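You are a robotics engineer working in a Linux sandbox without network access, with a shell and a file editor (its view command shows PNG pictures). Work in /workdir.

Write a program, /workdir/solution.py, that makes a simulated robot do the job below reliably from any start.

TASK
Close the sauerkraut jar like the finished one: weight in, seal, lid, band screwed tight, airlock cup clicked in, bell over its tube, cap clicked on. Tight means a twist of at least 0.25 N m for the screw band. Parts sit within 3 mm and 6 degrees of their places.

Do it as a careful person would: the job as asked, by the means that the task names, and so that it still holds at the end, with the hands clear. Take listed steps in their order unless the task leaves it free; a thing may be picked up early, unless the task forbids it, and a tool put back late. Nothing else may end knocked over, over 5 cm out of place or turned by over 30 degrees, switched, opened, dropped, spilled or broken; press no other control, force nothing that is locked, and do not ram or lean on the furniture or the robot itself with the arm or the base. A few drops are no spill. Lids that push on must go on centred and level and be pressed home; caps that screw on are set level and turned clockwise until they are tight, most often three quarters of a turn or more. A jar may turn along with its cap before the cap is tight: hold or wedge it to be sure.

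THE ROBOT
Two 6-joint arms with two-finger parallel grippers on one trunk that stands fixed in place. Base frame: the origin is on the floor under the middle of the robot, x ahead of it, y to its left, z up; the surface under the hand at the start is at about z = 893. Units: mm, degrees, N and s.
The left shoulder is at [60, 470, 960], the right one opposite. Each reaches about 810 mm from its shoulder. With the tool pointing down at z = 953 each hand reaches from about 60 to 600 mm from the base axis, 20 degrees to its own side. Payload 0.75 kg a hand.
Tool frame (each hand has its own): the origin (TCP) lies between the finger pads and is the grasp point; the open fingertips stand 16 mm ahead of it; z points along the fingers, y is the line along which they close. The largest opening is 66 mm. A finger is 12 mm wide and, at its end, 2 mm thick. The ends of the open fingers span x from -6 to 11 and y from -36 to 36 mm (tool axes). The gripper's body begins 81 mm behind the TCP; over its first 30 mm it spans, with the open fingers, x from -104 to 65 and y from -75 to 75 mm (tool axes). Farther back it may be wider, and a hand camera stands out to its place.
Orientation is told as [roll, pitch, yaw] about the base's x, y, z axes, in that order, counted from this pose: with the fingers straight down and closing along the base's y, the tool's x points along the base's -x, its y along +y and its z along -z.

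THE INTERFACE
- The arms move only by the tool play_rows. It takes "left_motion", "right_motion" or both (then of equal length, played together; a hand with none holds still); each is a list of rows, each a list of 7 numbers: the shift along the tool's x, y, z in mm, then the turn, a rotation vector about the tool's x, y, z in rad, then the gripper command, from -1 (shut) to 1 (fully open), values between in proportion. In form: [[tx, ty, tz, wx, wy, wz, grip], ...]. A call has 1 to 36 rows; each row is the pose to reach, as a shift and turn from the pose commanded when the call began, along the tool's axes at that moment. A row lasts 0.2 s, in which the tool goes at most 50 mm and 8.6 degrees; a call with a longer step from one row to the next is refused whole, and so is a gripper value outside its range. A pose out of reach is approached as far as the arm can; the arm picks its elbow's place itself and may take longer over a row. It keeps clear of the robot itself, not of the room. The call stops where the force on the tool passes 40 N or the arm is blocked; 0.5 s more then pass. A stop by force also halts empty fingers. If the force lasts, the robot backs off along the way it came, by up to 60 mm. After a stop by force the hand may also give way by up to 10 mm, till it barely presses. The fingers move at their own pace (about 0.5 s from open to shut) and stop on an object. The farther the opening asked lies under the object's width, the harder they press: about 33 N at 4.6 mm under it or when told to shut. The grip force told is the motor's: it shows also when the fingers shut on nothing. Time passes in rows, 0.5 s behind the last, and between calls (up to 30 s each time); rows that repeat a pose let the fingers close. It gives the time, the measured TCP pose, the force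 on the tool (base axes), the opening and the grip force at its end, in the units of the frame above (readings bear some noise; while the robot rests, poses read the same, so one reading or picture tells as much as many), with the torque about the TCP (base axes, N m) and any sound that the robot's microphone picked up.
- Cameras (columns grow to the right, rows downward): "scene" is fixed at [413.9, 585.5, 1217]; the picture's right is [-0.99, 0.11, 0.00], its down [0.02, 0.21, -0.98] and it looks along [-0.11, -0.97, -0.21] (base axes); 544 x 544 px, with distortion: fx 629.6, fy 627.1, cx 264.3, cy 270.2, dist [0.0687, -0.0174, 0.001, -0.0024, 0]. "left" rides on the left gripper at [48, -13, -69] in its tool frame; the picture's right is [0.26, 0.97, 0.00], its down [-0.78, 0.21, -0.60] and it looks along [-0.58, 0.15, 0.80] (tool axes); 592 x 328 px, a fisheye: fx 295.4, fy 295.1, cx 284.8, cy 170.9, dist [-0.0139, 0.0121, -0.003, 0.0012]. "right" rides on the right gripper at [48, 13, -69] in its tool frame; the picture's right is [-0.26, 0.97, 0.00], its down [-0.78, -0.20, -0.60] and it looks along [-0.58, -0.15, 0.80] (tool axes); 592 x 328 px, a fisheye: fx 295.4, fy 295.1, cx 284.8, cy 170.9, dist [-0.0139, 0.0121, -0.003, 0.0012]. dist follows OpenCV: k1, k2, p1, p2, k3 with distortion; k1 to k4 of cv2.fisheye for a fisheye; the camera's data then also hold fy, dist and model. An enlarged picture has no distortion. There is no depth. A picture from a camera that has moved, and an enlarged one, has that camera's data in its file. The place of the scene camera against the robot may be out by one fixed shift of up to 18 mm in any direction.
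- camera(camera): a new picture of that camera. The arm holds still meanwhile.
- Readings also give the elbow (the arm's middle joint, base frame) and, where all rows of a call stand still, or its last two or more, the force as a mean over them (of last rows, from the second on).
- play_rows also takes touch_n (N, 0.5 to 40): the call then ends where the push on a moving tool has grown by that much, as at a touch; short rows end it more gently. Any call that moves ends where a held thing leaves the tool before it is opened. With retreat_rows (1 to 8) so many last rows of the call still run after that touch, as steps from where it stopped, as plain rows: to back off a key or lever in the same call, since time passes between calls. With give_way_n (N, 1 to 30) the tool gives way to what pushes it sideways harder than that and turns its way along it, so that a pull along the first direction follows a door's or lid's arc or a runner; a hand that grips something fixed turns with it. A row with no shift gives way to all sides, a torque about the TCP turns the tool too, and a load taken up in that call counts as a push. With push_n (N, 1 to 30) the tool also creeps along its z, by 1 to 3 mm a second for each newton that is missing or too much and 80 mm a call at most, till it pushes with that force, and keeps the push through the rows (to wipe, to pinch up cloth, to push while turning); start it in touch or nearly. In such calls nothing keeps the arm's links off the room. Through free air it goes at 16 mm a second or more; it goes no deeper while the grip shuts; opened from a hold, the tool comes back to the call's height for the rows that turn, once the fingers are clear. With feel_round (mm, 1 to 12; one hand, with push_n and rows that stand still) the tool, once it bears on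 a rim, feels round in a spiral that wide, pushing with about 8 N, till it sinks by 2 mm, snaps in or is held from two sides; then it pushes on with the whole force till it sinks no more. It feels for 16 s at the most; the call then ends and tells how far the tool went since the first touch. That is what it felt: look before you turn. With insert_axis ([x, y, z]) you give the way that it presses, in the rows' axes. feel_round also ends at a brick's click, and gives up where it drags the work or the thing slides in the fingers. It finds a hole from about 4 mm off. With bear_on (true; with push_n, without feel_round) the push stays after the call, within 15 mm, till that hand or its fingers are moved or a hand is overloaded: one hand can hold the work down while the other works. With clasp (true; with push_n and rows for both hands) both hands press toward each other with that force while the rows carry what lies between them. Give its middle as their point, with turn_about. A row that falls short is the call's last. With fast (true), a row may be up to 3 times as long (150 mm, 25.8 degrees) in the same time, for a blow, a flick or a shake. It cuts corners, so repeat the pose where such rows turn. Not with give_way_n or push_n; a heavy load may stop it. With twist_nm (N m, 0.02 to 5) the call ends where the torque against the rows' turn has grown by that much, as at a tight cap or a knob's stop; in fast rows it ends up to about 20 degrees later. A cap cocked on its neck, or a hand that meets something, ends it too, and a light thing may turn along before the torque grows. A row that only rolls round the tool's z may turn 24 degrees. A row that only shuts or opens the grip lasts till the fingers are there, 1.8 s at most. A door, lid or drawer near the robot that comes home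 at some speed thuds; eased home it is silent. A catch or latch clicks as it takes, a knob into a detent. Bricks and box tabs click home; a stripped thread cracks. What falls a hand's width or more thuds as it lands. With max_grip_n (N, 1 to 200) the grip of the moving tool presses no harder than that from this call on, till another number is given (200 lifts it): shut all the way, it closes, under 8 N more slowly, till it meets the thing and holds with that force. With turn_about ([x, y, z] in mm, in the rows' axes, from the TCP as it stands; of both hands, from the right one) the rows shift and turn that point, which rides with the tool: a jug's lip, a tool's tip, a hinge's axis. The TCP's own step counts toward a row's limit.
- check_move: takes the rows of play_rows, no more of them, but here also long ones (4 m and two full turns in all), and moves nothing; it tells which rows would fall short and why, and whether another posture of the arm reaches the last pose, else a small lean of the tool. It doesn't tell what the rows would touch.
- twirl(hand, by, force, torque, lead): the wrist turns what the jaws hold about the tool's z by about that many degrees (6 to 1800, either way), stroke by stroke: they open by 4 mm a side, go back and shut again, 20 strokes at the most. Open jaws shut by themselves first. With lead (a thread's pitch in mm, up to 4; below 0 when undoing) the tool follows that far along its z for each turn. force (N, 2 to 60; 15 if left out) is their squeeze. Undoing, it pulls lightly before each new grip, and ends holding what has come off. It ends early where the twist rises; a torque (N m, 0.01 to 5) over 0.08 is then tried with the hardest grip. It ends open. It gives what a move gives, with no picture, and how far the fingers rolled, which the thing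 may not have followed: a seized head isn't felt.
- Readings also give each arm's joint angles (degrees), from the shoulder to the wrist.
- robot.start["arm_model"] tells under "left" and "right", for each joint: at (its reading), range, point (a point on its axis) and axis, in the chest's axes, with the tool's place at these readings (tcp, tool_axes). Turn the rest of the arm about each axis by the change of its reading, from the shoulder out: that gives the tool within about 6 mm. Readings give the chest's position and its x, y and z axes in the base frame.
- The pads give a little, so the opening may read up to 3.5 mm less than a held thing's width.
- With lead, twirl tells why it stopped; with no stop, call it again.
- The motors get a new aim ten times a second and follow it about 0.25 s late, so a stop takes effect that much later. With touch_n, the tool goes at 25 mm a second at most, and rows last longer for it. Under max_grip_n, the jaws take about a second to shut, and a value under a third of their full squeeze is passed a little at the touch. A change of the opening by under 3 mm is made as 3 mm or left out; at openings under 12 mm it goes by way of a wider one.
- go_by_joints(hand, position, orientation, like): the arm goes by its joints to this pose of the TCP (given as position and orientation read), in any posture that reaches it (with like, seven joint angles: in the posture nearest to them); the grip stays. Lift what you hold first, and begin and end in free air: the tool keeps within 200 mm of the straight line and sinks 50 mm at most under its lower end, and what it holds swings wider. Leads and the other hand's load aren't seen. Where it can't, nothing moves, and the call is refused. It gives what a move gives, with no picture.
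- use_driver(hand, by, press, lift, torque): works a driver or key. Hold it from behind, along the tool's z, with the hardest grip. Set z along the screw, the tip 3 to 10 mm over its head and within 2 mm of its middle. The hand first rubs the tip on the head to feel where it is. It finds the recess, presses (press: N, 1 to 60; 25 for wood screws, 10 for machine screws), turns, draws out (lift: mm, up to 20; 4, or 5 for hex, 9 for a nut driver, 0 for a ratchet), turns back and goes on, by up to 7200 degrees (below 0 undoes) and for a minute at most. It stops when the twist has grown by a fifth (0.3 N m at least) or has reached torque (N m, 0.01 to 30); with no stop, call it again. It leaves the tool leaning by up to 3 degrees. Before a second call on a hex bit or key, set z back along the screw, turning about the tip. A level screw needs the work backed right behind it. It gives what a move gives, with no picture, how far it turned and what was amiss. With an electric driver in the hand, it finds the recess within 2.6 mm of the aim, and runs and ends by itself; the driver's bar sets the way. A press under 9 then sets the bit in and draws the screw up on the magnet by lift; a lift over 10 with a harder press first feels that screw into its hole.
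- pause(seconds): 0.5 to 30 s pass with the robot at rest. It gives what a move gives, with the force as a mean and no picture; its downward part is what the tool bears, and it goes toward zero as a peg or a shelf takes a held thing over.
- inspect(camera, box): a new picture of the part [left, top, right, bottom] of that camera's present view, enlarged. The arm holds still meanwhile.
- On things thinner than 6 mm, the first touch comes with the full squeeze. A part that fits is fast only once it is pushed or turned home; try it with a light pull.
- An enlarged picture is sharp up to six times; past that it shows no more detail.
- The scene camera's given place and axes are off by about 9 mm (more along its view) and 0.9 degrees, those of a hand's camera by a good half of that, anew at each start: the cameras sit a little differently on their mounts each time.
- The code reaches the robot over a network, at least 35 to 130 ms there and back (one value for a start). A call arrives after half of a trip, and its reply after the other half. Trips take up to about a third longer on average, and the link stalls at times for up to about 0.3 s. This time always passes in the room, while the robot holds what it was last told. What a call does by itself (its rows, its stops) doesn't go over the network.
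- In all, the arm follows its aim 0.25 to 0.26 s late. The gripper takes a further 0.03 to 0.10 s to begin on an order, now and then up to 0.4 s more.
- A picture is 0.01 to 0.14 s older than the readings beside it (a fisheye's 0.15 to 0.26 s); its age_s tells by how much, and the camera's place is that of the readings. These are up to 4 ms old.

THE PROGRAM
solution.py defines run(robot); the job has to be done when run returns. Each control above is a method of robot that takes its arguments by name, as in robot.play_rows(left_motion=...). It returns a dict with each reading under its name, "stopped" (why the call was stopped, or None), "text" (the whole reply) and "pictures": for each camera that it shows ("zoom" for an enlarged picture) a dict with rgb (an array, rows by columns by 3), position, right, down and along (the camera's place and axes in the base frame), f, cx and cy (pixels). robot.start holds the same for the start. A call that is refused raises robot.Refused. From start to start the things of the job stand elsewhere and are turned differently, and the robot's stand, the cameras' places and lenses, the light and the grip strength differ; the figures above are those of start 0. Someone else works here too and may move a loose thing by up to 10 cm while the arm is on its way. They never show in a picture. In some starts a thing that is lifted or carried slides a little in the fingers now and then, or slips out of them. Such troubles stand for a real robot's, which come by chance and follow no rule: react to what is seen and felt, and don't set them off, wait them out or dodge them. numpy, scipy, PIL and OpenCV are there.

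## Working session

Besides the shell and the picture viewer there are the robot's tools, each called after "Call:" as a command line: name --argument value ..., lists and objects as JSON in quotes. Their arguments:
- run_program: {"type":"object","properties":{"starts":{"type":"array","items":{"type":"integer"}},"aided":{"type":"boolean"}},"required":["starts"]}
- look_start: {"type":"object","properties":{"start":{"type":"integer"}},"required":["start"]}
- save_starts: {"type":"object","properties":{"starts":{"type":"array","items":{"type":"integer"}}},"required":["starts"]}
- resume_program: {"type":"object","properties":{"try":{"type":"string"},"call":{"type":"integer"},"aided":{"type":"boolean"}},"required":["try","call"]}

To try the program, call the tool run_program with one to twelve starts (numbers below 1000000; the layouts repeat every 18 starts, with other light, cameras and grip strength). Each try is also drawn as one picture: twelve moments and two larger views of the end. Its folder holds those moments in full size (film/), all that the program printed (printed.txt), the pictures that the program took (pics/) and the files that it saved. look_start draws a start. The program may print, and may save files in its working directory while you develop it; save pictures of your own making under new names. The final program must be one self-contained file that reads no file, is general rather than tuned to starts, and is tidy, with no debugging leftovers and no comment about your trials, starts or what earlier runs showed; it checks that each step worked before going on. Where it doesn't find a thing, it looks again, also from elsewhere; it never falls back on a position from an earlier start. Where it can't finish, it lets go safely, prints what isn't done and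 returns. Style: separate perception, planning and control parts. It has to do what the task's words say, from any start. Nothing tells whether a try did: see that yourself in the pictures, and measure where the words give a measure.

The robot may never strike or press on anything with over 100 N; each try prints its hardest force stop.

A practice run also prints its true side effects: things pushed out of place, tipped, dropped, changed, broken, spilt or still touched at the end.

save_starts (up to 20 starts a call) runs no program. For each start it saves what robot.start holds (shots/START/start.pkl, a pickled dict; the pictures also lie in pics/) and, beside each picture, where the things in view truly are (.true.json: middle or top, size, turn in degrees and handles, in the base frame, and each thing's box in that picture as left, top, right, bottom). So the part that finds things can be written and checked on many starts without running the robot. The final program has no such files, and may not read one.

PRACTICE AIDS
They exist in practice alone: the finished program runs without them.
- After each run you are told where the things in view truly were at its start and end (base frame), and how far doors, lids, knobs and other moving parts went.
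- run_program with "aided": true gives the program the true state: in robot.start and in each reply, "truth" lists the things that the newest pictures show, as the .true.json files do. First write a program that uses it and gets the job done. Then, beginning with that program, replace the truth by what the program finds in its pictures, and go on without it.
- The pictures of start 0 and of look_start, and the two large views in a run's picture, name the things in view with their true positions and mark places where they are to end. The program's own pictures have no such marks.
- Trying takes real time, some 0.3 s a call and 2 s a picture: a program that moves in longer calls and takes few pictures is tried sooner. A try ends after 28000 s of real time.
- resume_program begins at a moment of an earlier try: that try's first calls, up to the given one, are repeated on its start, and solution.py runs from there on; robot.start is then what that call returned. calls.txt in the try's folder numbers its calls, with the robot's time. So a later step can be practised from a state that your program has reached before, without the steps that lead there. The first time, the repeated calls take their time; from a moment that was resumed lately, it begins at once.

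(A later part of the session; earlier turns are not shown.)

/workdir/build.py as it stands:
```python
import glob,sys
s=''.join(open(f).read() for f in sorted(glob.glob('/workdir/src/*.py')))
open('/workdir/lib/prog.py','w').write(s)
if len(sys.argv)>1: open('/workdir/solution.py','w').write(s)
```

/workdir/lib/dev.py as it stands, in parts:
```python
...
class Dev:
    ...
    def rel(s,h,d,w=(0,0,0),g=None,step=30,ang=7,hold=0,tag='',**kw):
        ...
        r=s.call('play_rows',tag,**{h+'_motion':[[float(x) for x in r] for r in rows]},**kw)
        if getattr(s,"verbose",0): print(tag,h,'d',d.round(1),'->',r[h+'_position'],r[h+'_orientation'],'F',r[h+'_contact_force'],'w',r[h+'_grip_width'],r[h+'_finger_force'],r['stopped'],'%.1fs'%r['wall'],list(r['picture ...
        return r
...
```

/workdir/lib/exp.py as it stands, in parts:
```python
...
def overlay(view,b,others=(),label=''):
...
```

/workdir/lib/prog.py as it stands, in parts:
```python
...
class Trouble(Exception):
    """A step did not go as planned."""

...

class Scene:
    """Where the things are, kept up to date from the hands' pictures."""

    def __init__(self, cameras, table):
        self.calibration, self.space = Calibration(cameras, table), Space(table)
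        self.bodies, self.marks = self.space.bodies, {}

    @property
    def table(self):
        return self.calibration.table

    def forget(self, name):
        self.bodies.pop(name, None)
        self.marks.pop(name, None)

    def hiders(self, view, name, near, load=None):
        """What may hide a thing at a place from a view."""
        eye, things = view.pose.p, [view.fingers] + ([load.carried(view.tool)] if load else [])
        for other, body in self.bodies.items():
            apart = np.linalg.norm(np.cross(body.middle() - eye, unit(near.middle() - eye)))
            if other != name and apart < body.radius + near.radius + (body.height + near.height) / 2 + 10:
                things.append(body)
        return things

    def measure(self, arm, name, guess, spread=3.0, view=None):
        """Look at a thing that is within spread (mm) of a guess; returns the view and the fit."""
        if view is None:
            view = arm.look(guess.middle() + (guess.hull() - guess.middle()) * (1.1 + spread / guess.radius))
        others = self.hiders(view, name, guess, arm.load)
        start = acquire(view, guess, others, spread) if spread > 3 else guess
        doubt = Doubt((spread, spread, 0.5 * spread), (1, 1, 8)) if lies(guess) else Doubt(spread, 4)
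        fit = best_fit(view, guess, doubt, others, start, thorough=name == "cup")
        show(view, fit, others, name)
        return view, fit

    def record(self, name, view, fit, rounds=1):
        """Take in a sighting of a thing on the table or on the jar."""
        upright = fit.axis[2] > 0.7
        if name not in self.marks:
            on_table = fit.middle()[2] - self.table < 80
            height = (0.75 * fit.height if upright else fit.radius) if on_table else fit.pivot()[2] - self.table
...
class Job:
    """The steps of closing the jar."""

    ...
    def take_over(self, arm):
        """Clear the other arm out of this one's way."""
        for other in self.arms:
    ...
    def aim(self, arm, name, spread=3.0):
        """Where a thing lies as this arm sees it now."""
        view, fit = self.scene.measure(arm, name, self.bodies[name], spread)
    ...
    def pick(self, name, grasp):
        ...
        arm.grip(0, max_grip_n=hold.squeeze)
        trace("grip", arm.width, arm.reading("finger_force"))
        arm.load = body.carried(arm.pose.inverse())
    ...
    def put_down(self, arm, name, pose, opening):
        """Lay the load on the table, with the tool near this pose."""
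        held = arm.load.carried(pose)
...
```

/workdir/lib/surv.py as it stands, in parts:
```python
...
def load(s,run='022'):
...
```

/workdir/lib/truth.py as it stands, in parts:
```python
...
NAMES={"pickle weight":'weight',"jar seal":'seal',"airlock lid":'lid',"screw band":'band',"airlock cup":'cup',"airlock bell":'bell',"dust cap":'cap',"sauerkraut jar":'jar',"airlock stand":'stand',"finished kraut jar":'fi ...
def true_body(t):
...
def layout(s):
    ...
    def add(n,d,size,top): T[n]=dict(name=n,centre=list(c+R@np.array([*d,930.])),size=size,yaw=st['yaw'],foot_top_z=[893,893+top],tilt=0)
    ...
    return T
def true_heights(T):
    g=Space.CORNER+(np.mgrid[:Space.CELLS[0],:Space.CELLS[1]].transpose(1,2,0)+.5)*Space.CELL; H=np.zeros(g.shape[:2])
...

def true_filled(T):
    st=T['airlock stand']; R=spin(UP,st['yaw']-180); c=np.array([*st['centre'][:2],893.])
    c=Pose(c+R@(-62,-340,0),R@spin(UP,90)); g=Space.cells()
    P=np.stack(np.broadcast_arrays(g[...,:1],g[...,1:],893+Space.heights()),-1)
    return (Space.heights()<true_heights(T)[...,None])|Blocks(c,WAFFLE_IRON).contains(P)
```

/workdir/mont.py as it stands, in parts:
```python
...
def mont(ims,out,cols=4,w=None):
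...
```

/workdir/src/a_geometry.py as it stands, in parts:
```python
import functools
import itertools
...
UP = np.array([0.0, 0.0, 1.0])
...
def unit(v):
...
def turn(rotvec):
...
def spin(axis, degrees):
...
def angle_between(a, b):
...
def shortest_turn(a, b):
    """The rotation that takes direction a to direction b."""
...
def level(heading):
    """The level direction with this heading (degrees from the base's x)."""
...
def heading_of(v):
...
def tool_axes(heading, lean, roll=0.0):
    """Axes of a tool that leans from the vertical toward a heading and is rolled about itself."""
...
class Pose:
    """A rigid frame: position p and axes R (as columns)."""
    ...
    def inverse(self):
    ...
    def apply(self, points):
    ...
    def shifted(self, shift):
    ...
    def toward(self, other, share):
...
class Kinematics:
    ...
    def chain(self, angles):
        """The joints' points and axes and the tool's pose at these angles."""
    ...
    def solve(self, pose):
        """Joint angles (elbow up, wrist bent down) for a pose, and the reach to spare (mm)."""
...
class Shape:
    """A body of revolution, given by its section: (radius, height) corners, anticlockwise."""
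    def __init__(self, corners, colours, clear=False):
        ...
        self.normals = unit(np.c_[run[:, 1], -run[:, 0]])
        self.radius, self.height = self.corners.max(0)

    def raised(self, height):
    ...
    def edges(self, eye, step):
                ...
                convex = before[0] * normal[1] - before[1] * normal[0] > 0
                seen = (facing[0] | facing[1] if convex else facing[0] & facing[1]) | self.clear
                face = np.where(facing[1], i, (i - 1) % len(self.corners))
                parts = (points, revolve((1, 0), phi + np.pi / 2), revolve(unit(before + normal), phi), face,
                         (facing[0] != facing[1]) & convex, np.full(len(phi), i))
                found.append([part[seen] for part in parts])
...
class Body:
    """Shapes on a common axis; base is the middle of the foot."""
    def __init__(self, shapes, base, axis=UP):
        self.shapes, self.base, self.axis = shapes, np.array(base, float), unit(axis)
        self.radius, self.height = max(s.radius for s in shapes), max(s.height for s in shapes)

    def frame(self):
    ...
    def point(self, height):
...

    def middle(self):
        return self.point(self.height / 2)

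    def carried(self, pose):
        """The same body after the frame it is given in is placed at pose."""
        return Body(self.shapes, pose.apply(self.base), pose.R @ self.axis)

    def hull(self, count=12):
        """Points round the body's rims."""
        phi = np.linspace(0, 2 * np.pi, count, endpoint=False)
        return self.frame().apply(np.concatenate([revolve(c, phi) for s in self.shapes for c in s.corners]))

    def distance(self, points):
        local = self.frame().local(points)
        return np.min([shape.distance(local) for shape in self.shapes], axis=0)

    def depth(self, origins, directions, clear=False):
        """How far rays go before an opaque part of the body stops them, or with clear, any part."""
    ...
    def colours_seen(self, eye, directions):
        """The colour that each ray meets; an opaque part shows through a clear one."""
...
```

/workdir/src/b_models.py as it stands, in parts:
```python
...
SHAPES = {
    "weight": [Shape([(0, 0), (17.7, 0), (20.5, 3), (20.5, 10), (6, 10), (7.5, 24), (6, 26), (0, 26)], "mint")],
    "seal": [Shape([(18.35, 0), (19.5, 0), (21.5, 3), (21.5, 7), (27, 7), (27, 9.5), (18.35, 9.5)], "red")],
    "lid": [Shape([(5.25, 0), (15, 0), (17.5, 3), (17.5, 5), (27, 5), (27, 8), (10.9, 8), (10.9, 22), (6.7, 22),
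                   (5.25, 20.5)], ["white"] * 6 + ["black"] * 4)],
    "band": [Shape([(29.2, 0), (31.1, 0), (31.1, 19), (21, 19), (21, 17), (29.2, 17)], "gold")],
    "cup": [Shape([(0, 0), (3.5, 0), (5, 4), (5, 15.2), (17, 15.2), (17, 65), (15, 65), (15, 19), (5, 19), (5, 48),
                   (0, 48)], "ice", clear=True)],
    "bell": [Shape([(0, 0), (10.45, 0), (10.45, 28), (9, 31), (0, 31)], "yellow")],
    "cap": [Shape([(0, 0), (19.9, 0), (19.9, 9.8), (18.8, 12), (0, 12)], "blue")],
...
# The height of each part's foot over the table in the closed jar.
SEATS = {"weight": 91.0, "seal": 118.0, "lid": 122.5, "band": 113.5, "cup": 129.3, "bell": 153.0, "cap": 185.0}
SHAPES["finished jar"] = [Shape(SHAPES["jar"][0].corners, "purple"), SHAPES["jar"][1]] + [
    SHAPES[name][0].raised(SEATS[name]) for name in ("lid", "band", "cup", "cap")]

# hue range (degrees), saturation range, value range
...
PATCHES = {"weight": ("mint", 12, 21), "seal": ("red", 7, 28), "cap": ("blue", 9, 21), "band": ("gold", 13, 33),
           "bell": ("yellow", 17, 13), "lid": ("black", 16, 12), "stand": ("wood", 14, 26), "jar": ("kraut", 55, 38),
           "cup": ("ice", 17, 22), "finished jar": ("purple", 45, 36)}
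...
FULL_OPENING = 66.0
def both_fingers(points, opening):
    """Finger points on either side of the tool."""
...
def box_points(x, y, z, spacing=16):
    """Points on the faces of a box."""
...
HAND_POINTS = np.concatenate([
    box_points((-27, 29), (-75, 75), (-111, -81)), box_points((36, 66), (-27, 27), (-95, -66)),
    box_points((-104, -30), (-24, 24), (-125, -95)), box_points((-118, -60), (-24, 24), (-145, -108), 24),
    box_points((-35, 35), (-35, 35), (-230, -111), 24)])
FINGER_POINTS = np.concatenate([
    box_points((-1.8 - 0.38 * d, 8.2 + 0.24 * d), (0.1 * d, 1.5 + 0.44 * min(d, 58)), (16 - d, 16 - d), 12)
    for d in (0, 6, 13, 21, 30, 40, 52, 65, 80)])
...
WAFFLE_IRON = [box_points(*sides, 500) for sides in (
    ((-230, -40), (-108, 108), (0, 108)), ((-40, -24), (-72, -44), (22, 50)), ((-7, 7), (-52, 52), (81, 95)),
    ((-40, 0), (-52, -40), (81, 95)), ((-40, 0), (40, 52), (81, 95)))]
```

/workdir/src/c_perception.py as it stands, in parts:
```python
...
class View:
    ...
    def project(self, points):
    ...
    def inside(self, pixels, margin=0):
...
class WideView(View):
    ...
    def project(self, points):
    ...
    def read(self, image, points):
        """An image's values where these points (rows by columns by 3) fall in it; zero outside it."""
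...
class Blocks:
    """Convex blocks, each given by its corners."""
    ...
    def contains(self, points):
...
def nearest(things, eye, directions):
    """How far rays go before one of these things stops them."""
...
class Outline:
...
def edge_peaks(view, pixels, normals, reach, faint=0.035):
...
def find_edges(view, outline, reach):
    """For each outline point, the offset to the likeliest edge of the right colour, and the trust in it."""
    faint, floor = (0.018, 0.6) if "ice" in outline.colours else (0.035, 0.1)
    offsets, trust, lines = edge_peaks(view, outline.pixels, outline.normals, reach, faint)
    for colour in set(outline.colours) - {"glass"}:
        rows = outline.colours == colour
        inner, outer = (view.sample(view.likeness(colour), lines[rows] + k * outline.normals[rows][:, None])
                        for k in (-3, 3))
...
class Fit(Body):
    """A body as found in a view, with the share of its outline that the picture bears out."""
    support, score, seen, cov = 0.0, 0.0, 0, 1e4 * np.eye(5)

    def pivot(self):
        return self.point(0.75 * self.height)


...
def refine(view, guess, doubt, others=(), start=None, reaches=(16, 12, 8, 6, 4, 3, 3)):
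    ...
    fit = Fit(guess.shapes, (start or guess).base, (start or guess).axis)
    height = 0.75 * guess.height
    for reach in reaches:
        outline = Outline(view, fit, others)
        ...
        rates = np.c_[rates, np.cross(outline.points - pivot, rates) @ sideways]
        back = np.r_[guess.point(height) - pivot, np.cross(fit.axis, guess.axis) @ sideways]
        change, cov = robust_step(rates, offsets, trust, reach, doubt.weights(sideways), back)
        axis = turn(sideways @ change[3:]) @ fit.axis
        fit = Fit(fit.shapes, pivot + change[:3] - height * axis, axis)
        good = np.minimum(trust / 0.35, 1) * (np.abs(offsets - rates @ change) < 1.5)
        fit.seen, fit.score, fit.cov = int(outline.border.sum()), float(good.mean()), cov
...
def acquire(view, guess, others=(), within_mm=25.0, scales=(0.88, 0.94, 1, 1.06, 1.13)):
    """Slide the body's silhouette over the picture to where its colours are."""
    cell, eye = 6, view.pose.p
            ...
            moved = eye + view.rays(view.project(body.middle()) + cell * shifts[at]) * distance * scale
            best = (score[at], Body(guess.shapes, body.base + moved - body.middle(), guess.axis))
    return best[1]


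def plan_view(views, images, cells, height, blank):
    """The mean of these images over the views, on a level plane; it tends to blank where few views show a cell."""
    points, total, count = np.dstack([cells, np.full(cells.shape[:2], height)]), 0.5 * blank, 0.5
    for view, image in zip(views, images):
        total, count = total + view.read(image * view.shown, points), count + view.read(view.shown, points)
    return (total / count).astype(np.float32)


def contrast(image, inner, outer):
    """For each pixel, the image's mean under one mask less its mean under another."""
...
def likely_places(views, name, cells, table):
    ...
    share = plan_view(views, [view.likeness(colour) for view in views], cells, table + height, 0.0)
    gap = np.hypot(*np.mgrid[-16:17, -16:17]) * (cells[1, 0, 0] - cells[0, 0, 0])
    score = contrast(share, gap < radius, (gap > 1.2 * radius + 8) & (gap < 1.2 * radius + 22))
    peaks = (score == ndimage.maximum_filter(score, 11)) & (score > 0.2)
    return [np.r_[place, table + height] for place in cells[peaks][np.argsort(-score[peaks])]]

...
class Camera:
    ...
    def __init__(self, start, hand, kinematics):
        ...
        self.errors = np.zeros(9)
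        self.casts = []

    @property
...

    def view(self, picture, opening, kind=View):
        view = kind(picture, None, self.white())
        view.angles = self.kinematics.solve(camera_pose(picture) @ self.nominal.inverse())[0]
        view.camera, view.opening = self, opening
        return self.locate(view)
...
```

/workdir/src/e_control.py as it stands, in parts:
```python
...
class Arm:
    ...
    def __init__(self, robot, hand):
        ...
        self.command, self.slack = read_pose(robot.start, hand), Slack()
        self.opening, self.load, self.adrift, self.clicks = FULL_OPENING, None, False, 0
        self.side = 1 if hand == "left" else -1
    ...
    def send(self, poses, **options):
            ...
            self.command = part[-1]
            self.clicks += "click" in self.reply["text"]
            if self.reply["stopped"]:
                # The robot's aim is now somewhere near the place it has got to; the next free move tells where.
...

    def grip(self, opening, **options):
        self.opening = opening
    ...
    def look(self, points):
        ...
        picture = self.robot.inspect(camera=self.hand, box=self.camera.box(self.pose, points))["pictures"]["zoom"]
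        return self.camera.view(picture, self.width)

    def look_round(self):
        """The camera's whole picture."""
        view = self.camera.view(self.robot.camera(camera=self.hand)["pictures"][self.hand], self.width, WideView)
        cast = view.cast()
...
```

View /workdir/v/m.jpg

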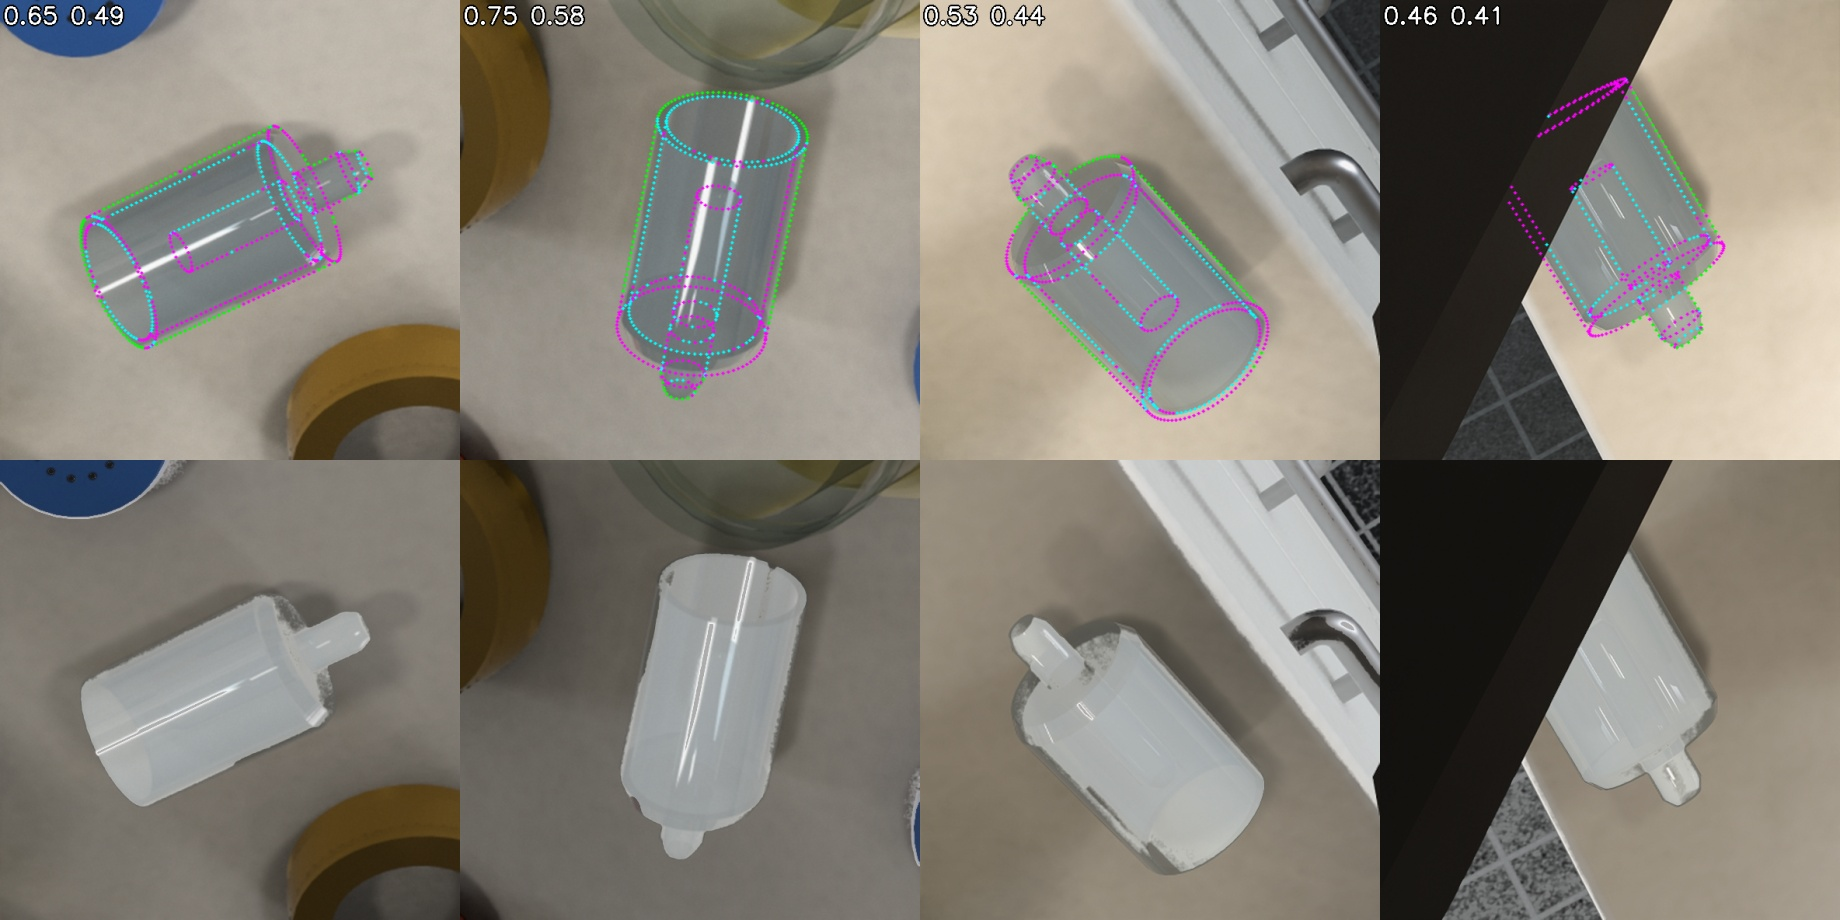

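```bash
cd /workdir; cat > t_dim.py <<'E'
import sys,time; sys.path.insert(0,'lib')
from surv import *
from mont import mont
name=sys.argv[1]
def mk(C): return [Shape(c,s.colours,s.clear) for c,s in zip(C,base)]
base=SHAPES[name]
if name=='cup': base=[Shape([(0,0),(3.5,0),(5,4),(5,15.2),(14,15.2),(17,18.5),(17,65),(15,65),(15,19),(5,19),(5,48),(0,48)],'ice',True)]
C=[s.corners.copy() for s in base]; data=[]
for s in (0,2,6,7,15,17):
    J,T,V=load(s); off=np.mean([J.bodies[n].base-true_body(t).base for m,t in T.items() if (n:=NAMES.get(m)) in J.bodies],0)
    B={NAMES[m]:true_body(t).carried(Pose(off)) for m,t in layout(s).items() if m in NAMES}
    for v in V:
        if v.tag!=name or np.linalg.norm((v.place-B[name].middle())[:2])>40 or np.allclose(v.camera.fitted.p,v.camera.nominal.p): continue
        g=Body(base,B[name].base,B[name].axis); oth=[v.fingers]+[B[n] for n in('jar','finished jar','stand') if n!=name]
        f=best_fit(v,g,Doubt((5,5,1),(1,1,5)),oth,thorough=True)
        if f.support>.5 and f.seen>80: data.append([v,g,f,oth])
print(len(data),np.mean([d[2].score for d in data]))
for it in range(4):
    S=mk(C); rows={}
    for d in data:
        v,g,f,oth=d; g=Body(S,g.base,g.axis); f=d[2]=refine(v,g,Doubt((5,5,1),(1,1,5)),oth,Body(S,f.base,f.axis),(5,4,3))
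        o=Outline(v,f,oth); off,tr=find_edges(v,o,6); r=offset_rates(v,o.points,o.normals); rad=unit((o.points-f.base)-np.outer((o.points-f.base)@f.axis,f.axis))
        for i,a,b,x,t in zip(o.ids,np.sum(r*rad,1),r@f.axis,off,tr): rows.setdefault(int(i),[]).append((a,b,x,t))
    print('it',it,np.mean([d[2].score for d in data]),np.mean([d[2].support for d in data]))
    for i in sorted(rows):
        A=np.array(rows[i]); x=np.zeros(2)
        for _ in range(6):
            w=A[:,3]/(1+((A[:,2]-A[:,:2]@x)/1.2)**2)**2; x=np.linalg.solve(A[:,:2].T@(A[:,:2]*w[:,None])+30*np.eye(2),A[:,:2].T@(w*A[:,2]))
        k,j=divmod(abs(i),100)
        if it==3: print(i,C[k][j if i>=0 else j-1].round(2),x.round(2),len(A),'w %.2f'%w.mean())
        if i>=0 and w.mean()>.2: C[k][j]+=x*.8
mont([overlay(d[0],d[2],d[3],'%.2f'%d[2].support) for d in data[::max(1,len(data)//4)][:4]],'v/m.jpg',4,480)
E
python3 t_dim.py cup; python3 t_dim.py jar
```

```text
18 0.5889025429884592
it 0 0.5861322846677568 0.8122617271211412
it 1 0.6047369771533542 0.8128029538525475
it 2 0.608433852593104 0.8061239454481337
it 3 0.6098736226558685 0.8077789511945512
-10 [ 5. 19.] [-0.03 -0.  ] 757 w 0.18
-8 [14.74 65.01] [-0.09 -0.  ] 1147 w 0.32
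-6 [17.  18.5] [0.02 0.  ] 1131 w 0.47
-5 [14.  15.2] [-0.07  0.06] 95 w 0.18
-3 [5. 4.] [-0.14  0.  ] 276 w 0.39
-2 [ 3.3  -0.03] [ 0.07 -0.03] 94 w 0.54
1 [ 3.3  -0.03] [-0.01  0.01] 249 w 0.30
2 [5. 4.] [-0.03 -0.03] 392 w 0.07
3 [ 5.  15.2] [-0.08 -0.15] 402 w 0.13
4 [14.  15.2] [ 0.51 -0.16] 1130 w 0.19
5 [17.  18.5] [-0.13  0.28] 1340 w 0.16
6 [16.92 65.  ] [-0.02  0.  ] 1358 w 0.44
7 [14.74 65.01] [-0.03  0.  ] 1186 w 0.32
8 [15. 19.] [-0.18  0.01] 1200 w 0.19
9 [ 5. 19.] [0.01 0.04] 406 w 0.17
10 [ 5. 48.] [-0.02  0.08] 412 w 0.04
33 0.7322353413610747
it 0 0.7266099741964629 0.8306151754928358
it 1 0.7564731131900441 0.8431309786709872
it 2 0.7565585790258466 0.8451348001306708
it 3 0.7608031937570283 0.8439893812844248
-104 [ 22.26 125.24] [0.04 0.  ] 1071 w 0.78
-102 [27.14 90.68] [0.01 0.  ] 1023 w 0.65
-4 [34.7 70.5] [0.02 0.01] 532 w 0.22
-3 [34.71  4.49] [0. 0.] 2085 w 0.56
-2 [30.92  0.14] [ 0.04 -0.03] 16 w 0.78
1 [30.92  0.14] [-0.03  0.07] 48 w 0.63
2 [34.71  4.49] [0.03 0.14] 1485 w 0.61
3 [34.7 70.5] [0.05 0.11] 2494 w 0.14
4 [27.14 90.66] [ 0.01 -0.02] 2720 w 0.28
101 [27.14 90.68] [ 0.02 -0.02] 2694 w 0.50
102 [ 26.95 125.18] [-0.    0.02] 2536 w 0.61
103 [ 22.26 125.24] [0.   0.04] 2139 w 0.56
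```

View /workdir/v/m.jpg

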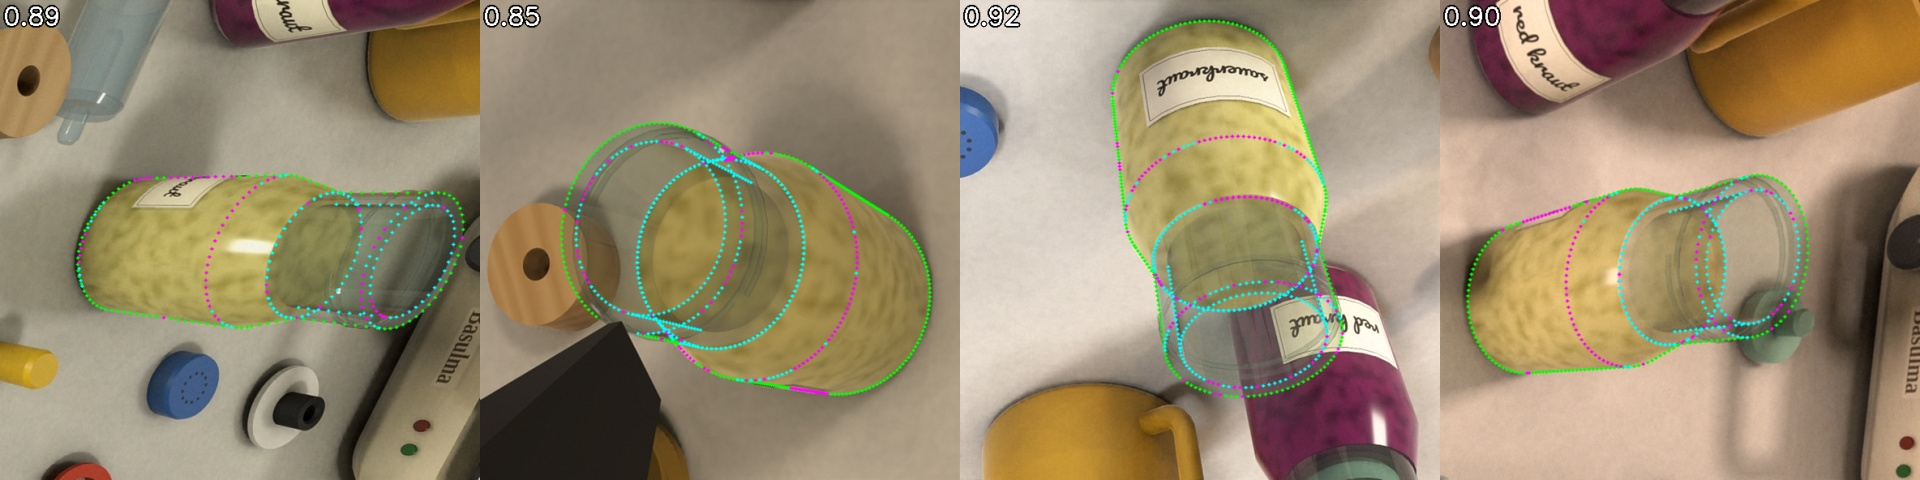

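```bash
cd /workdir; cp -r src src_ctx3; python3 - <<'E'
def sub(s,a,b,n=1):
    assert s.count(a)>=1,a
    return s.replace(a,b)
s=open('src/a_geometry.py').read()
s=sub(s,'''                seen = (facing[0] | facing[1] if convex else facing[0] & facing[1]) | self.clear
''','''                contour = (facing[0] != facing[1]) & convex
                seen = (facing[0] | facing[1] if convex else facing[0] & facing[1]) | self.clear
                seen &= contour | (before @ normal < 0.82)
''')
s=sub(s,'''                         (facing[0] != facing[1]) & convex, np.full(len(phi), i))''','''                         contour, np.full(len(phi), i))''')
s=sub(s,'''        self.radius, self.height = max(s.radius for s in shapes), max(s.height for s in shapes)
''','''        corners = np.concatenate([shape.corners for shape in shapes])
        self.radius, self.height, self.low = *corners.max(0), corners[:, 1].min()
''')
s=sub(s,'''        self.radius, self.height = self.corners.max(0)
''','')
s=sub(s,'''    def middle(self):
        return self.point(self.height / 2)
''','''    def middle(self):
        return self.point((self.low + self.height) / 2)

    def pivot(self):
        """The point of the axis, near the top, that pictures tell best."""
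        return self.point(max(0.75 * self.height, self.height - 16))

    def placed(self, pivot, axis):
        return Body(self.shapes, pivot - (self.pivot() - self.base) @ self.axis * unit(axis), axis)

    def upper_part(self):
        return Body(self.shapes[-3:], self.base, self.axis)

    def lies(self):
        return abs(self.axis[2]) < 0.7
''')
open('src/a_geometry.py','w').write(s)

s=open('src/b_models.py').read()
a=s.index('    "cup": [Shape('); b=s.index('    "bell": [Shape(')
s=s[:a]+'''    "cup": [Shape([(0, 0), (3.3, 0), (5, 4), (5, 15.1), (14.8, 15.1), (17, 19), (17, 65), (14.8, 65), (14.8, 19), (5, 19),
                   (5, 48), (0, 48)], "ice", clear=True)],
'''+s[b:]
s=sub(s,'''"bell": 153.0, "cap": 185.0}
''','''"bell": 153.0, "cap": 185.0}
# The same for parts that are set on but not yet screwed or pressed home.
RESTS = {**SEATS, "band": 119.0, "cup": 130.3, "cap": 187.0}
''')
open('src/b_models.py','w').write(s)

s=open('src/c_perception.py').read()
s=sub(s,'''    faint, floor = (0.018, 0.6) if "ice" in outline.colours else (0.035, 0.1)
    offsets, trust, lines = edge_peaks(view, outline.pixels, outline.normals, reach, faint)
    for colour in set(outline.colours) - {"glass"}:
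        rows = outline.colours == colour
''','''    faint = np.where(outline.colours == "ice", 0.018, 0.035)[:, None]
    offsets, trust, lines = edge_peaks(view, outline.pixels, outline.normals, reach, faint)
    for colour in set(outline.colours) - {"glass"}:
        rows, floor = outline.colours == colour, 0.6 if colour == "ice" else 0.1
''')
s=sub(s,'''    support, score, seen, cov = 0.0, 0.0, 0, 1e4 * np.eye(5)

    def pivot(self):
        return self.point(0.75 * self.height)
''','''    support, score, seen, cov = 0.0, 0.0, 0, 1e4 * np.eye(5)

    def good(self, support=0.45):
        return self.support > support and self.seen >= 20
''')
s=sub(s,'''    height = 0.75 * guess.height
''','')
s=sub(s,"guess.point(height) - pivot","guess.pivot() - pivot")
s=sub(s,'''        axis = turn(sideways @ change[3:]) @ fit.axis
        fit = Fit(fit.shapes, pivot + change[:3] - height * axis, axis)
''','''        moved = fit.placed(pivot + change[:3], turn(sideways @ change[3:]) @ fit.axis)
        fit = Fit(moved.shapes, moved.base, moved.axis)
''')
s=sub(s,'''    """Slide the body's silhouette over the picture to where its colours are."""''','''    """Slide the body's silhouette over the picture to where its colours are; returns the match and the body there."""''')
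s=sub(s,'''Body(guess.shapes, body.base + moved - body.middle(), guess.axis))
    return best[1]
''','''Body(guess.shapes, body.base + moved - body.middle(), guess.axis))
    return best


def presence(view, body, others):
    """How much of a body's silhouette, as far as it is in sight, has the body's colours."""
    pixels = np.mgrid[:view.size[0]:6, :view.size[1]:6].T.reshape(-1, 2)
    rays, eye = view.rays(pixels), view.pose.p
    colours = body.colours_seen(eye, rays)
    colours[nearest(others, eye, rays) < body.depth(eye[None], rays, clear=True)] = ""
    likeness = [view.likeness(colour)[tuple(pixels[colours == colour].T[::-1])] for colour in set(colours) - {"", "white", "glass"}]
    return float(np.concatenate(likeness).mean()) if likeness else 0.0
''')
s=sub(s,'''    gap = np.hypot(*np.mgrid[-16:17, -16:17]) * (cells[1, 0, 0] - cells[0, 0, 0])
    score = contrast(share, gap < radius, (gap > 1.2 * radius + 8) & (gap < 1.2 * radius + 22))
    peaks = (score == ndimage.maximum_filter(score, 11)) & (score > 0.2)
''','''    bare = plan_view(views, [view.likeness("table") for view in views], cells, table + height, 0.5)
    gap = np.hypot(*np.mgrid[-16:17, -16:17]) * (cells[1, 0, 0] - cells[0, 0, 0])
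    round_it = (gap > 1.2 * radius + 8) & (gap < 1.2 * radius + 22)
    score = contrast(share, gap < radius, round_it) * cv2.filter2D(bare, -1, round_it / round_it.sum())
    peaks = (score == ndimage.maximum_filter(score, 11)) & (score > 0.1)
''')
s=sub(s,'''        self.casts = []
''','''        self.casts, self.mount_support = [], 0.0
''')
s+='''

class Scene:
    """Where the things are, kept up to date from the hands' pictures."""

    def __init__(self, cameras, table):
        self.calibration = Calibration(cameras, table)
        self.shapes, self.bodies, self.marks, self.fitted = dict(SHAPES), {}, {}, {}

    @property
    def table(self):
        return self.calibration.table

    def forget(self, name):
        self.marks.pop(name, None)
        return self.bodies.pop(name, None)

    def add_to_jar(self, name, height):
        """From now on a part counts as a piece of the jar. Those that lie loose inside are no guide to its place."""
        self.forget(name)
        self.fitted[name] = height
        self.shapes["jar"] = SHAPES["jar"] + [SHAPES[part][0].raised(foot) for part, foot in self.fitted.items()
                                              if part not in ("weight", "bell")]
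        self.bodies["jar"] = Body(self.shapes["jar"], self.forget("jar").base)

    def leeway(self, camera):
        """How far (mm) off a thing may appear to a camera, going by how well its arm is known so far."""
        return max(10.0, 40.0 - 4 * sum(sighting[0] is camera for sighting in self.calibration.sightings))

    def hiders(self, view, name, near):
        """What may hide a thing at a place from a view."""
        eye, things = view.pose.p, [view.fingers] + ([view.load.carried(view.tool)] if view.load else [])
        for other, body in self.bodies.items():
            apart = np.linalg.norm(np.cross(body.middle() - eye, unit(near.middle() - eye)))
            if other != name and apart < body.radius + near.radius + (body.height + near.height) / 2 + 10:
                things.append(body)
        return things

    def in_sight(self, view, name, body):
        """Whether a wide view shows a body near its middle, with nothing known in front of it."""
        pixel, ray = view.project(body.pivot()), body.pivot() - view.pose.p
        return bool(view.inside(pixel, 18) and abs(pixel[0] - view.size[0] / 2) < 0.62 * view.size[1]
                    and nearest(self.hiders(view, name, body), view.pose.p, unit(ray)[None])[0] > np.linalg.norm(ray) < 520)

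    def candidates(self, views, name, cells):
        """The likely places of a thing that are not taken by another."""
        return [place for place in likely_places(views, name, cells, self.table)
                if all(np.linalg.norm((place - body.middle())[:2]) > body.radius + 8 for body in self.bodies.values())]

    def measure(self, view, name, guess, spread):
        """Fit a thing that is within spread (mm) of a guess."""
        others, scales = self.hiders(view, name, guess), (1,) if name == "cup" else (0.88, 0.94, 1, 1.06, 1.13)
        start = acquire(view, guess, others, spread, scales)[1] if spread > 3 else guess
        doubt = Doubt((spread, spread, 1.5), (1, 1, 8)) if guess.lies() else Doubt(spread, 1.5 if name == "jar" else 4)
        fit = best_fit(view, guess, doubt, others, start, thorough=name == "cup")
        show(view, fit, others, name)
        return fit

    def identify(self, view, name, place):
        """Fit a thing that may rest on the table near a place, standing or, if it is the cup, lying."""
        shapes, leeway = self.shapes[name], self.leeway(view.camera)
        guesses = [Body(shapes, (*place[:2], self.table)).upper_part()]
        if name == "cup":
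            lying = [Body(shapes, place - 38 * level(heading), level(heading)) for heading in range(0, 360, 10)]
            found = [acquire(view, guess, self.hiders(view, name, guess), 25, (1,)) for guess in lying]
            best = int(np.argmax([match for match, _ in found]))
            guesses = [found[k % 36][1] for k in (best, best + 18)]
            guesses = [Body(shapes, guess.base + (place[2] - guess.base[2]) * UP, guess.axis) for guess in guesses]
        return max((self.measure(view, name, guess, leeway + 8) for guess in guesses), key=lambda fit: fit.score)

    def on_table(self, view, fit):
        """Whether a fit is good and has its thing resting on the table."""
        lowest = fit.middle()[2] - fit.radius if fit.lies() else fit.base[2]
        return fit.good(0.5 if fit.lies() else 0.6) and abs(lowest - self.table) < self.leeway(view.camera)

    def record(self, name, view, fit):
        """Take in a sighting of a thing on the table. One that has been moved counts as a new landmark."""
        body = Body(self.shapes[name], fit.base, fit.axis).placed(fit.pivot(), fit.axis * (1, 1, 0) if fit.lies() else UP)
        if name not in self.marks or np.linalg.norm(self.bodies[name].pivot() - fit.pivot()) > 1.2 * self.leeway(view.camera) - 6:
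            height = body.radius if body.lies() else (body.pivot() - body.base)[2]
            self.marks[name] = self.calibration.new_mark(fit.pivot(), height, 1.0 if name == "jar" else 0.3)
        self.bodies[name] = body
        self.calibration.add(self.marks[name], view, fit, not body.lies())
        self.calibration.solve(2)
        for other, mark in self.marks.items():
            self.bodies[other] = self.bodies[other].placed(self.calibration.marks[mark], self.bodies[other].axis)

    def local(self, name, view, fit):
        """The thing as it lies for the arm in the posture of this view, which counts most nearby."""
        body, before = self.bodies[name], view.pose
        pivot = (view.camera.locate(view).pose @ before.inverse()).apply(fit.pivot())
        gain = np.linalg.inv(1.05 * np.eye(3) + 2 * fit.cov[:3, :3])
        return body.placed(body.pivot() + gain @ (pivot - body.pivot()), body.axis)
'''
s=sub(s,'''    def view(self, picture, opening, kind=View):''','''    def view(self, picture, opening, load, kind=View):''')
s=sub(s,"view.camera, view.opening = self, opening","view.camera, view.opening, view.load = self, opening, load")
open('src/c_perception.py','w').write(s)
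E
cat > src/d_planning.py <<'E'


# ================================================================ planning

class Space:
    """What an arm must keep clear of: the table, the scene's bodies, and a map of whatever else stands about."""
    CELL = 5.0
    CELLS = np.mgrid[152.5:850:CELL, -597.5:550:CELL].transpose(1, 2, 0)
    HEIGHTS = np.arange(2.5, 215, CELL)

    def __init__(self, scene):
        self.scene, self.bodies = scene, scene.bodies
        self.set_map(np.ones((*self.CELLS.shape[:2], len(self.HEIGHTS)), bool))

    def set_map(self, filled):
        """Take a map of the filled cells over the table. The table is sure to be there between the things on it."""
        free = np.pad(~filled, ((0, 0), (0, 0), (0, 16)), constant_values=True)
        free[0, 0, 0] = False
        self.field = (self.CELL * (ndimage.distance_transform_edt(free) - 0.5)).astype(np.float32)
        if self.bodies:
            sides = ConvexHull(np.concatenate([body.hull()[:, :2] for body in self.bodies.values()])).equations
            self.bare = np.minimum(self.CELL * ndimage.distance_transform_edt(~filled.any(2)),
                                   25 - (self.CELLS @ sides[:, :2].T + sides[:, 2]).max(-1))

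    @contextlib.contextmanager
    def supposing(self, **bodies):
        """For a while, have these bodies in the space."""
        actual, self.bodies = self.bodies, {**self.bodies, **bodies}
        try:
            yield
        finally:
            self.bodies = actual

    def distance(self, points, skip=()):
        """How near these points come to anything but the table and the skipped bodies."""
        cells = (points - np.r_[self.CELLS[0, 0], self.scene.table + self.HEIGHTS[0]]) / self.CELL
        least = min(60.0, ndimage.map_coordinates(self.field, cells.T, order=1, mode="nearest").min())
        for name, body in self.bodies.items():
            if name not in skip:
                offset = points - body.middle()
                along = offset @ body.axis
                out = np.sqrt(np.maximum(np.sum(offset ** 2, 1) - along ** 2, 0)) - body.radius
                along = np.abs(along) - (body.height - body.low) / 2
                least = min(least, (np.hypot(np.maximum(out, 0), np.maximum(along, 0))
                                    + np.minimum(np.maximum(out, along), 0)).min())
        return float(least)

    def spots(self, radius, skip=()):
        """Places on the table with this much bare table all round, and how much each has."""
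        cells, room = self.CELLS[::2, ::2].reshape(-1, 2), self.bare[::2, ::2].ravel()
        for name, body in self.bodies.items():
            if name not in skip:
                room = np.minimum(room, np.linalg.norm(cells - body.middle()[:2], axis=1) - footprint(body))
        return np.c_[cells, np.full(len(cells), self.scene.table)][room >= radius], room[room >= radius]

    def clearance(self, kinematics, angles, opening, target=(), load=None):
        """Room (mm) round an arm and its load. The fingers may touch the target bodies."""
        joints, _, tool = kinematics.chain(angles)
        hand, table = tool.apply(HAND_POINTS), self.scene.table
        forearm = joints[2] + np.linspace(0, 1, 10)[:, None] * (joints[4] - joints[2])
        front = tool.apply(np.concatenate(both_fingers(FINGER_POINTS, opening) + ([load.hull()] if load else [])))
        room = min(self.distance(hand), self.distance(front, target), self.distance(forearm) - 32,
                   hand[:, 2].min() - table + 3)
        if target:
            return min(room, 8 * (front[:2 * len(FINGER_POINTS), 2].min() - table))
        return min(room, front[:, 2].min() - table)


def footprint(body):
    """The radius of the table that a body takes up."""
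    return np.hypot(body.radius, body.lies() * body.height / 2)


# ---------------------------------------------------------------- routes

def within_reach(kinematics, pose):
    """Joint angles for a pose, drawn in toward the shoulder as far as that takes."""
    wrist = pose.apply(kinematics.wrist) - kinematics.shoulder
    reach, limit = np.hypot(*wrist[:2]), np.sqrt(max((kinematics.span - 12) ** 2 - wrist[2] ** 2, 150 ** 2))
    if reach > limit:
        pose = pose.shifted((limit / reach - 1) * wrist * (1, 1, 0))
    low, high = kinematics.range.T
    return np.clip(kinematics.solve(pose)[0], np.maximum(low + 4, (-180, -180, -180, -180, 14, -180)), high - 4)


def joint_line(kinematics, start, goal, shift=30.0):
    """Evenly spaced joint angles from start to goal, the first left out."""
    coarse = [kinematics.pose(start + share * (goal - start)) for share in np.linspace(0, 1, 5)]
    gaps = np.array([a.gap(b) for a, b in zip(coarse, coarse[1:])]).max(0) * 4
    count = int(max(1, np.ceil(gaps[0] / shift), np.ceil(gaps[1] / 7), np.ceil(np.abs(goal - start).max() / 9)))
    return [start + k / count * (goal - start) for k in range(1, count + 1)]


def plan_route(space, kinematics, start, goal, opening, load=None):
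    """Joint angles that lead from start to goal over the things in between; None if no way is found."""
    def room(angles):
        return space.clearance(kinematics, angles, opening, load=load)

    def raised(angles, height):
        pose = kinematics.pose(angles)
        return within_reach(kinematics, pose.shifted(max(height - pose.p[2], 30) * UP))

    ends = [(kinematics.pose(angles), room(angles) - 2.5) for angles in (start, goal)]

    def clear(corners, margin):
        """Whether a way has the margin; near its ends it may have as little room as they have."""
        for a, b in zip(corners, corners[1:]):
            for angles in joint_line(kinematics, a, b, 14.0):
                pose = kinematics.pose(angles)
                if room(angles) < min([margin] + [there + 0.005 * margin * np.dot(end.gap(pose), (1, 2)) for end, there in ends]):
                    return False
        return True

    def way_up(angles, margin):
        """From an end to where the tool can rise: the end alone, or with a step back from under something."""
        pose = kinematics.pose(angles)
        if clear([angles, raised(angles, pose.p[2] + 90)], margin):
            return [angles]
        return [angles, within_reach(kinematics, pose @ Pose((0, 0, -75)))]

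    lower = min(end.p[2] for end, _ in ends)
    for margin in (22, 12, 5):
        out, home = way_up(start, margin), way_up(goal, margin)[::-1]
        ways = [[start, goal]] + [out + [raised(out[-1], lower + lift), raised(home[0], lower + lift)] + home
                                  for lift in (40, 80, 120, 160, 200, 250)]
        for corners in ways:
            if clear(corners, margin):
                return [angles for a, b in zip(corners, corners[1:]) for angles in joint_line(kinematics, a, b)]
    return None


def posture_cost(space, kinematics, poses, openings, target, load=None):
    """Low where the poses are well within reach and have room; infinite where they don't."""
    ease = min(kinematics.ease(pose) for pose in poses)
    if ease < 0:
        return np.inf
    room = np.inf
    for pose, opening in zip(poses, np.broadcast_to(openings, len(poses))):
        room = min(room, space.clearance(kinematics, kinematics.solve(pose)[0], opening, target, load))
        if room < 2.5:
            return np.inf
    return 0.4 * max(25 - ease, 0) + 0.12 * max(20 - room, 0) ** 2


def cheapest(entries):
    """Those of these (cost, ...) entries that can be done, the cheapest first."""
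    return sorted((entry for entry in entries if np.isfinite(entry[0])), key=lambda entry: entry[0])


# ---------------------------------------------------------------- places to look from

OVERHEAD = 1155.0


def survey_poses(arm):
    """Poses high over the table from which a hand's camera sees it from several sides."""
    for x, y, lean, roll in ((450, 110, 32, 150), (590, 90, 50, 160), (560, 260, 40, 160), (540, 400, 36, 160),
                             (330, 340, 4, 0), (260, 200, 0, 0), (330, 60, 20, 0)):
        place = np.array([x, y * arm.side, OVERHEAD])
        yield Pose(place, tool_axes(heading_of(place - arm.kinematics.shoulder), lean, roll * arm.side))


def plan_overlooks(space, arms, place):
    """(arm, pose) for a few clear views of a place from high above, each from another side."""
    found, chosen = [], []
    for arm, swing, lean, roll in itertools.product(arms, (-35, 0, 35), range(0, 61, 12), (-150, -90, 0, 90, 150)):
        axes = tool_axes(heading_of(place - arm.kinematics.shoulder) + swing, lean, roll)
        along, eye = axes @ arm.camera.mount.R[:, 2], axes @ arm.camera.mount.p
        if angle_between(along, -UP) < 55:
            pose = Pose(place - eye - along * (place[2] - eye[2] - OVERHEAD) / along[2], axes)
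            sight_line = place + np.linspace(0.2, 1, 16)[:, None] * (pose.p + eye - place)
            cost = posture_cost(space, arm.kinematics, [pose], FULL_OPENING, ()) + 0.3 * angle_between(along, -UP)
            found.append((cost + max(25 - space.distance(sight_line), 0) + 0.01 * arm.pose.gap(pose)[0], arm, pose))
    for _, arm, pose in cheapest(found):
        if all(np.linalg.norm(pose.p - other.p) > 110 for _, other in chosen):
            chosen.append((arm, pose))
    return chosen


# ---------------------------------------------------------------- grasps

class Hold:
    """How a part is taken: its width there, the squeeze (N), the places along its axis and the tool's leans.

    A hold aside from the axis takes a ring by its wall."""

    def __init__(self, width, squeeze, places, leans, aside=0.0, play=14.0):
        self.width, self.squeeze, self.places, self.leans, self.aside = width, squeeze, places, leans, aside
        self.opening = min(FULL_OPENING, width + play)


# For standing parts the place is the height of the fingertips; for lying ones the lean is toward the foot.
STANDING_HOLDS = {
    "weight": Hold(14.5, 25, [14], range(0, 37, 6)),
    "seal": Hold(8.6, 12, [3], range(0, 43, 6), aside=22.7),
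    "lid": Hold(21.8, 20, [11], range(0, 49, 6)),
    "band": Hold(62.2, 25, [5], range(0, 49, 6)),
    "cup": Hold(34.0, 20, [48], range(0, 49, 6)),
    "bell": Hold(20.9, 12, [21], range(0, 49, 6)),
    "cap": Hold(39.8, 14, [3], range(0, 49, 6)),
}
LYING_HOLDS = {"cup": Hold(34.0, 20, [45, 35, 55], range(0, 49, 12))}
# Holds that serve only to shift a part on the table.
SHIFTING_HOLDS = {
    "weight": [Hold(14.5, 25, [14], range(42, 61, 6))],
    "lid": [Hold(21.8, 20, [11], range(54, 61, 6))],
    "band": [Hold(62.2, 25, [9], range(48, 61, 3))],
    "cup": [Hold(34.0, 20, [40, 28, 55], range(-48, 0, 12)), Hold(10.0, 20, [7.5], range(-48, 0, 12), play=9)],
    "bell": [Hold(20.9, 12, [16], range(54, 67, 6))],
}
PAD = np.array([3.0, 0.0, 12.0])
TIP_CORNERS = np.array([(8.2, 0, 16), (-1.8, 0, 16)])
STAND_OFF = np.array([8.0, 0.0, -46.0])
CLOSE_OFF, CLOSE_OPENING = 0.45, 44.0


def resting_frame(body):
    """A frame at the foot of a thing on the table; it turns with a thing that lies."""
    return Pose(body.base, spin(UP, heading_of(body.axis) if body.lies() else 0))


def lowest_tip(axes):
    """The corner of the shut fingertips that is lowest with these tool axes."""
    return TIP_CORNERS[np.argmin(TIP_CORNERS @ axes[2])]


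def upright_grasp(body, height, axes, aside=0.0):
    """The tool's pose for taking a standing part with these axes and the fingertips at this height."""
    pose = Pose(body.base - axes @ (PAD + (0, aside, 0)), axes)
    return pose.shifted((body.base[2] + height - pose.apply(lowest_tip(axes))[2]) * UP)


def grasp_groups(body, hold, outward):
    """Lists of (cost, pose) for taking a part; within a list it sits alike in the fingers."""
    for (rank, place), lean, side in itertools.product(enumerate(hold.places), hold.leans, (0, 180)):
        if body.lies():
            axes = tool_axes(heading_of(-body.axis), lean, side)
            pose = Pose(body.point(place) - axes @ (PAD - (0, 0, 1)), axes)
            if body.distance(pose.apply(FINGER_POINTS + (0, hold.width / 2 + 1, 0))).min() > 0.8:
                yield [(2 * rank + 0.1 * abs(abs(lean) - 24) + 0.2 * abs(roll),
                        pose.turned(spin(body.axis, roll), body.base)) for roll in range(-40, 41, 8)]
        else:
            for aside in {hold.aside, -hold.aside}:
                yield [(0.25 * lean + 0.04 * abs(swing) + side / 18,
                        upright_grasp(body, place, tool_axes(outward + swing, lean, side), aside))
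                       for swing in range(-120, 121, 15)]


def stand_off(pose, share=1.0):
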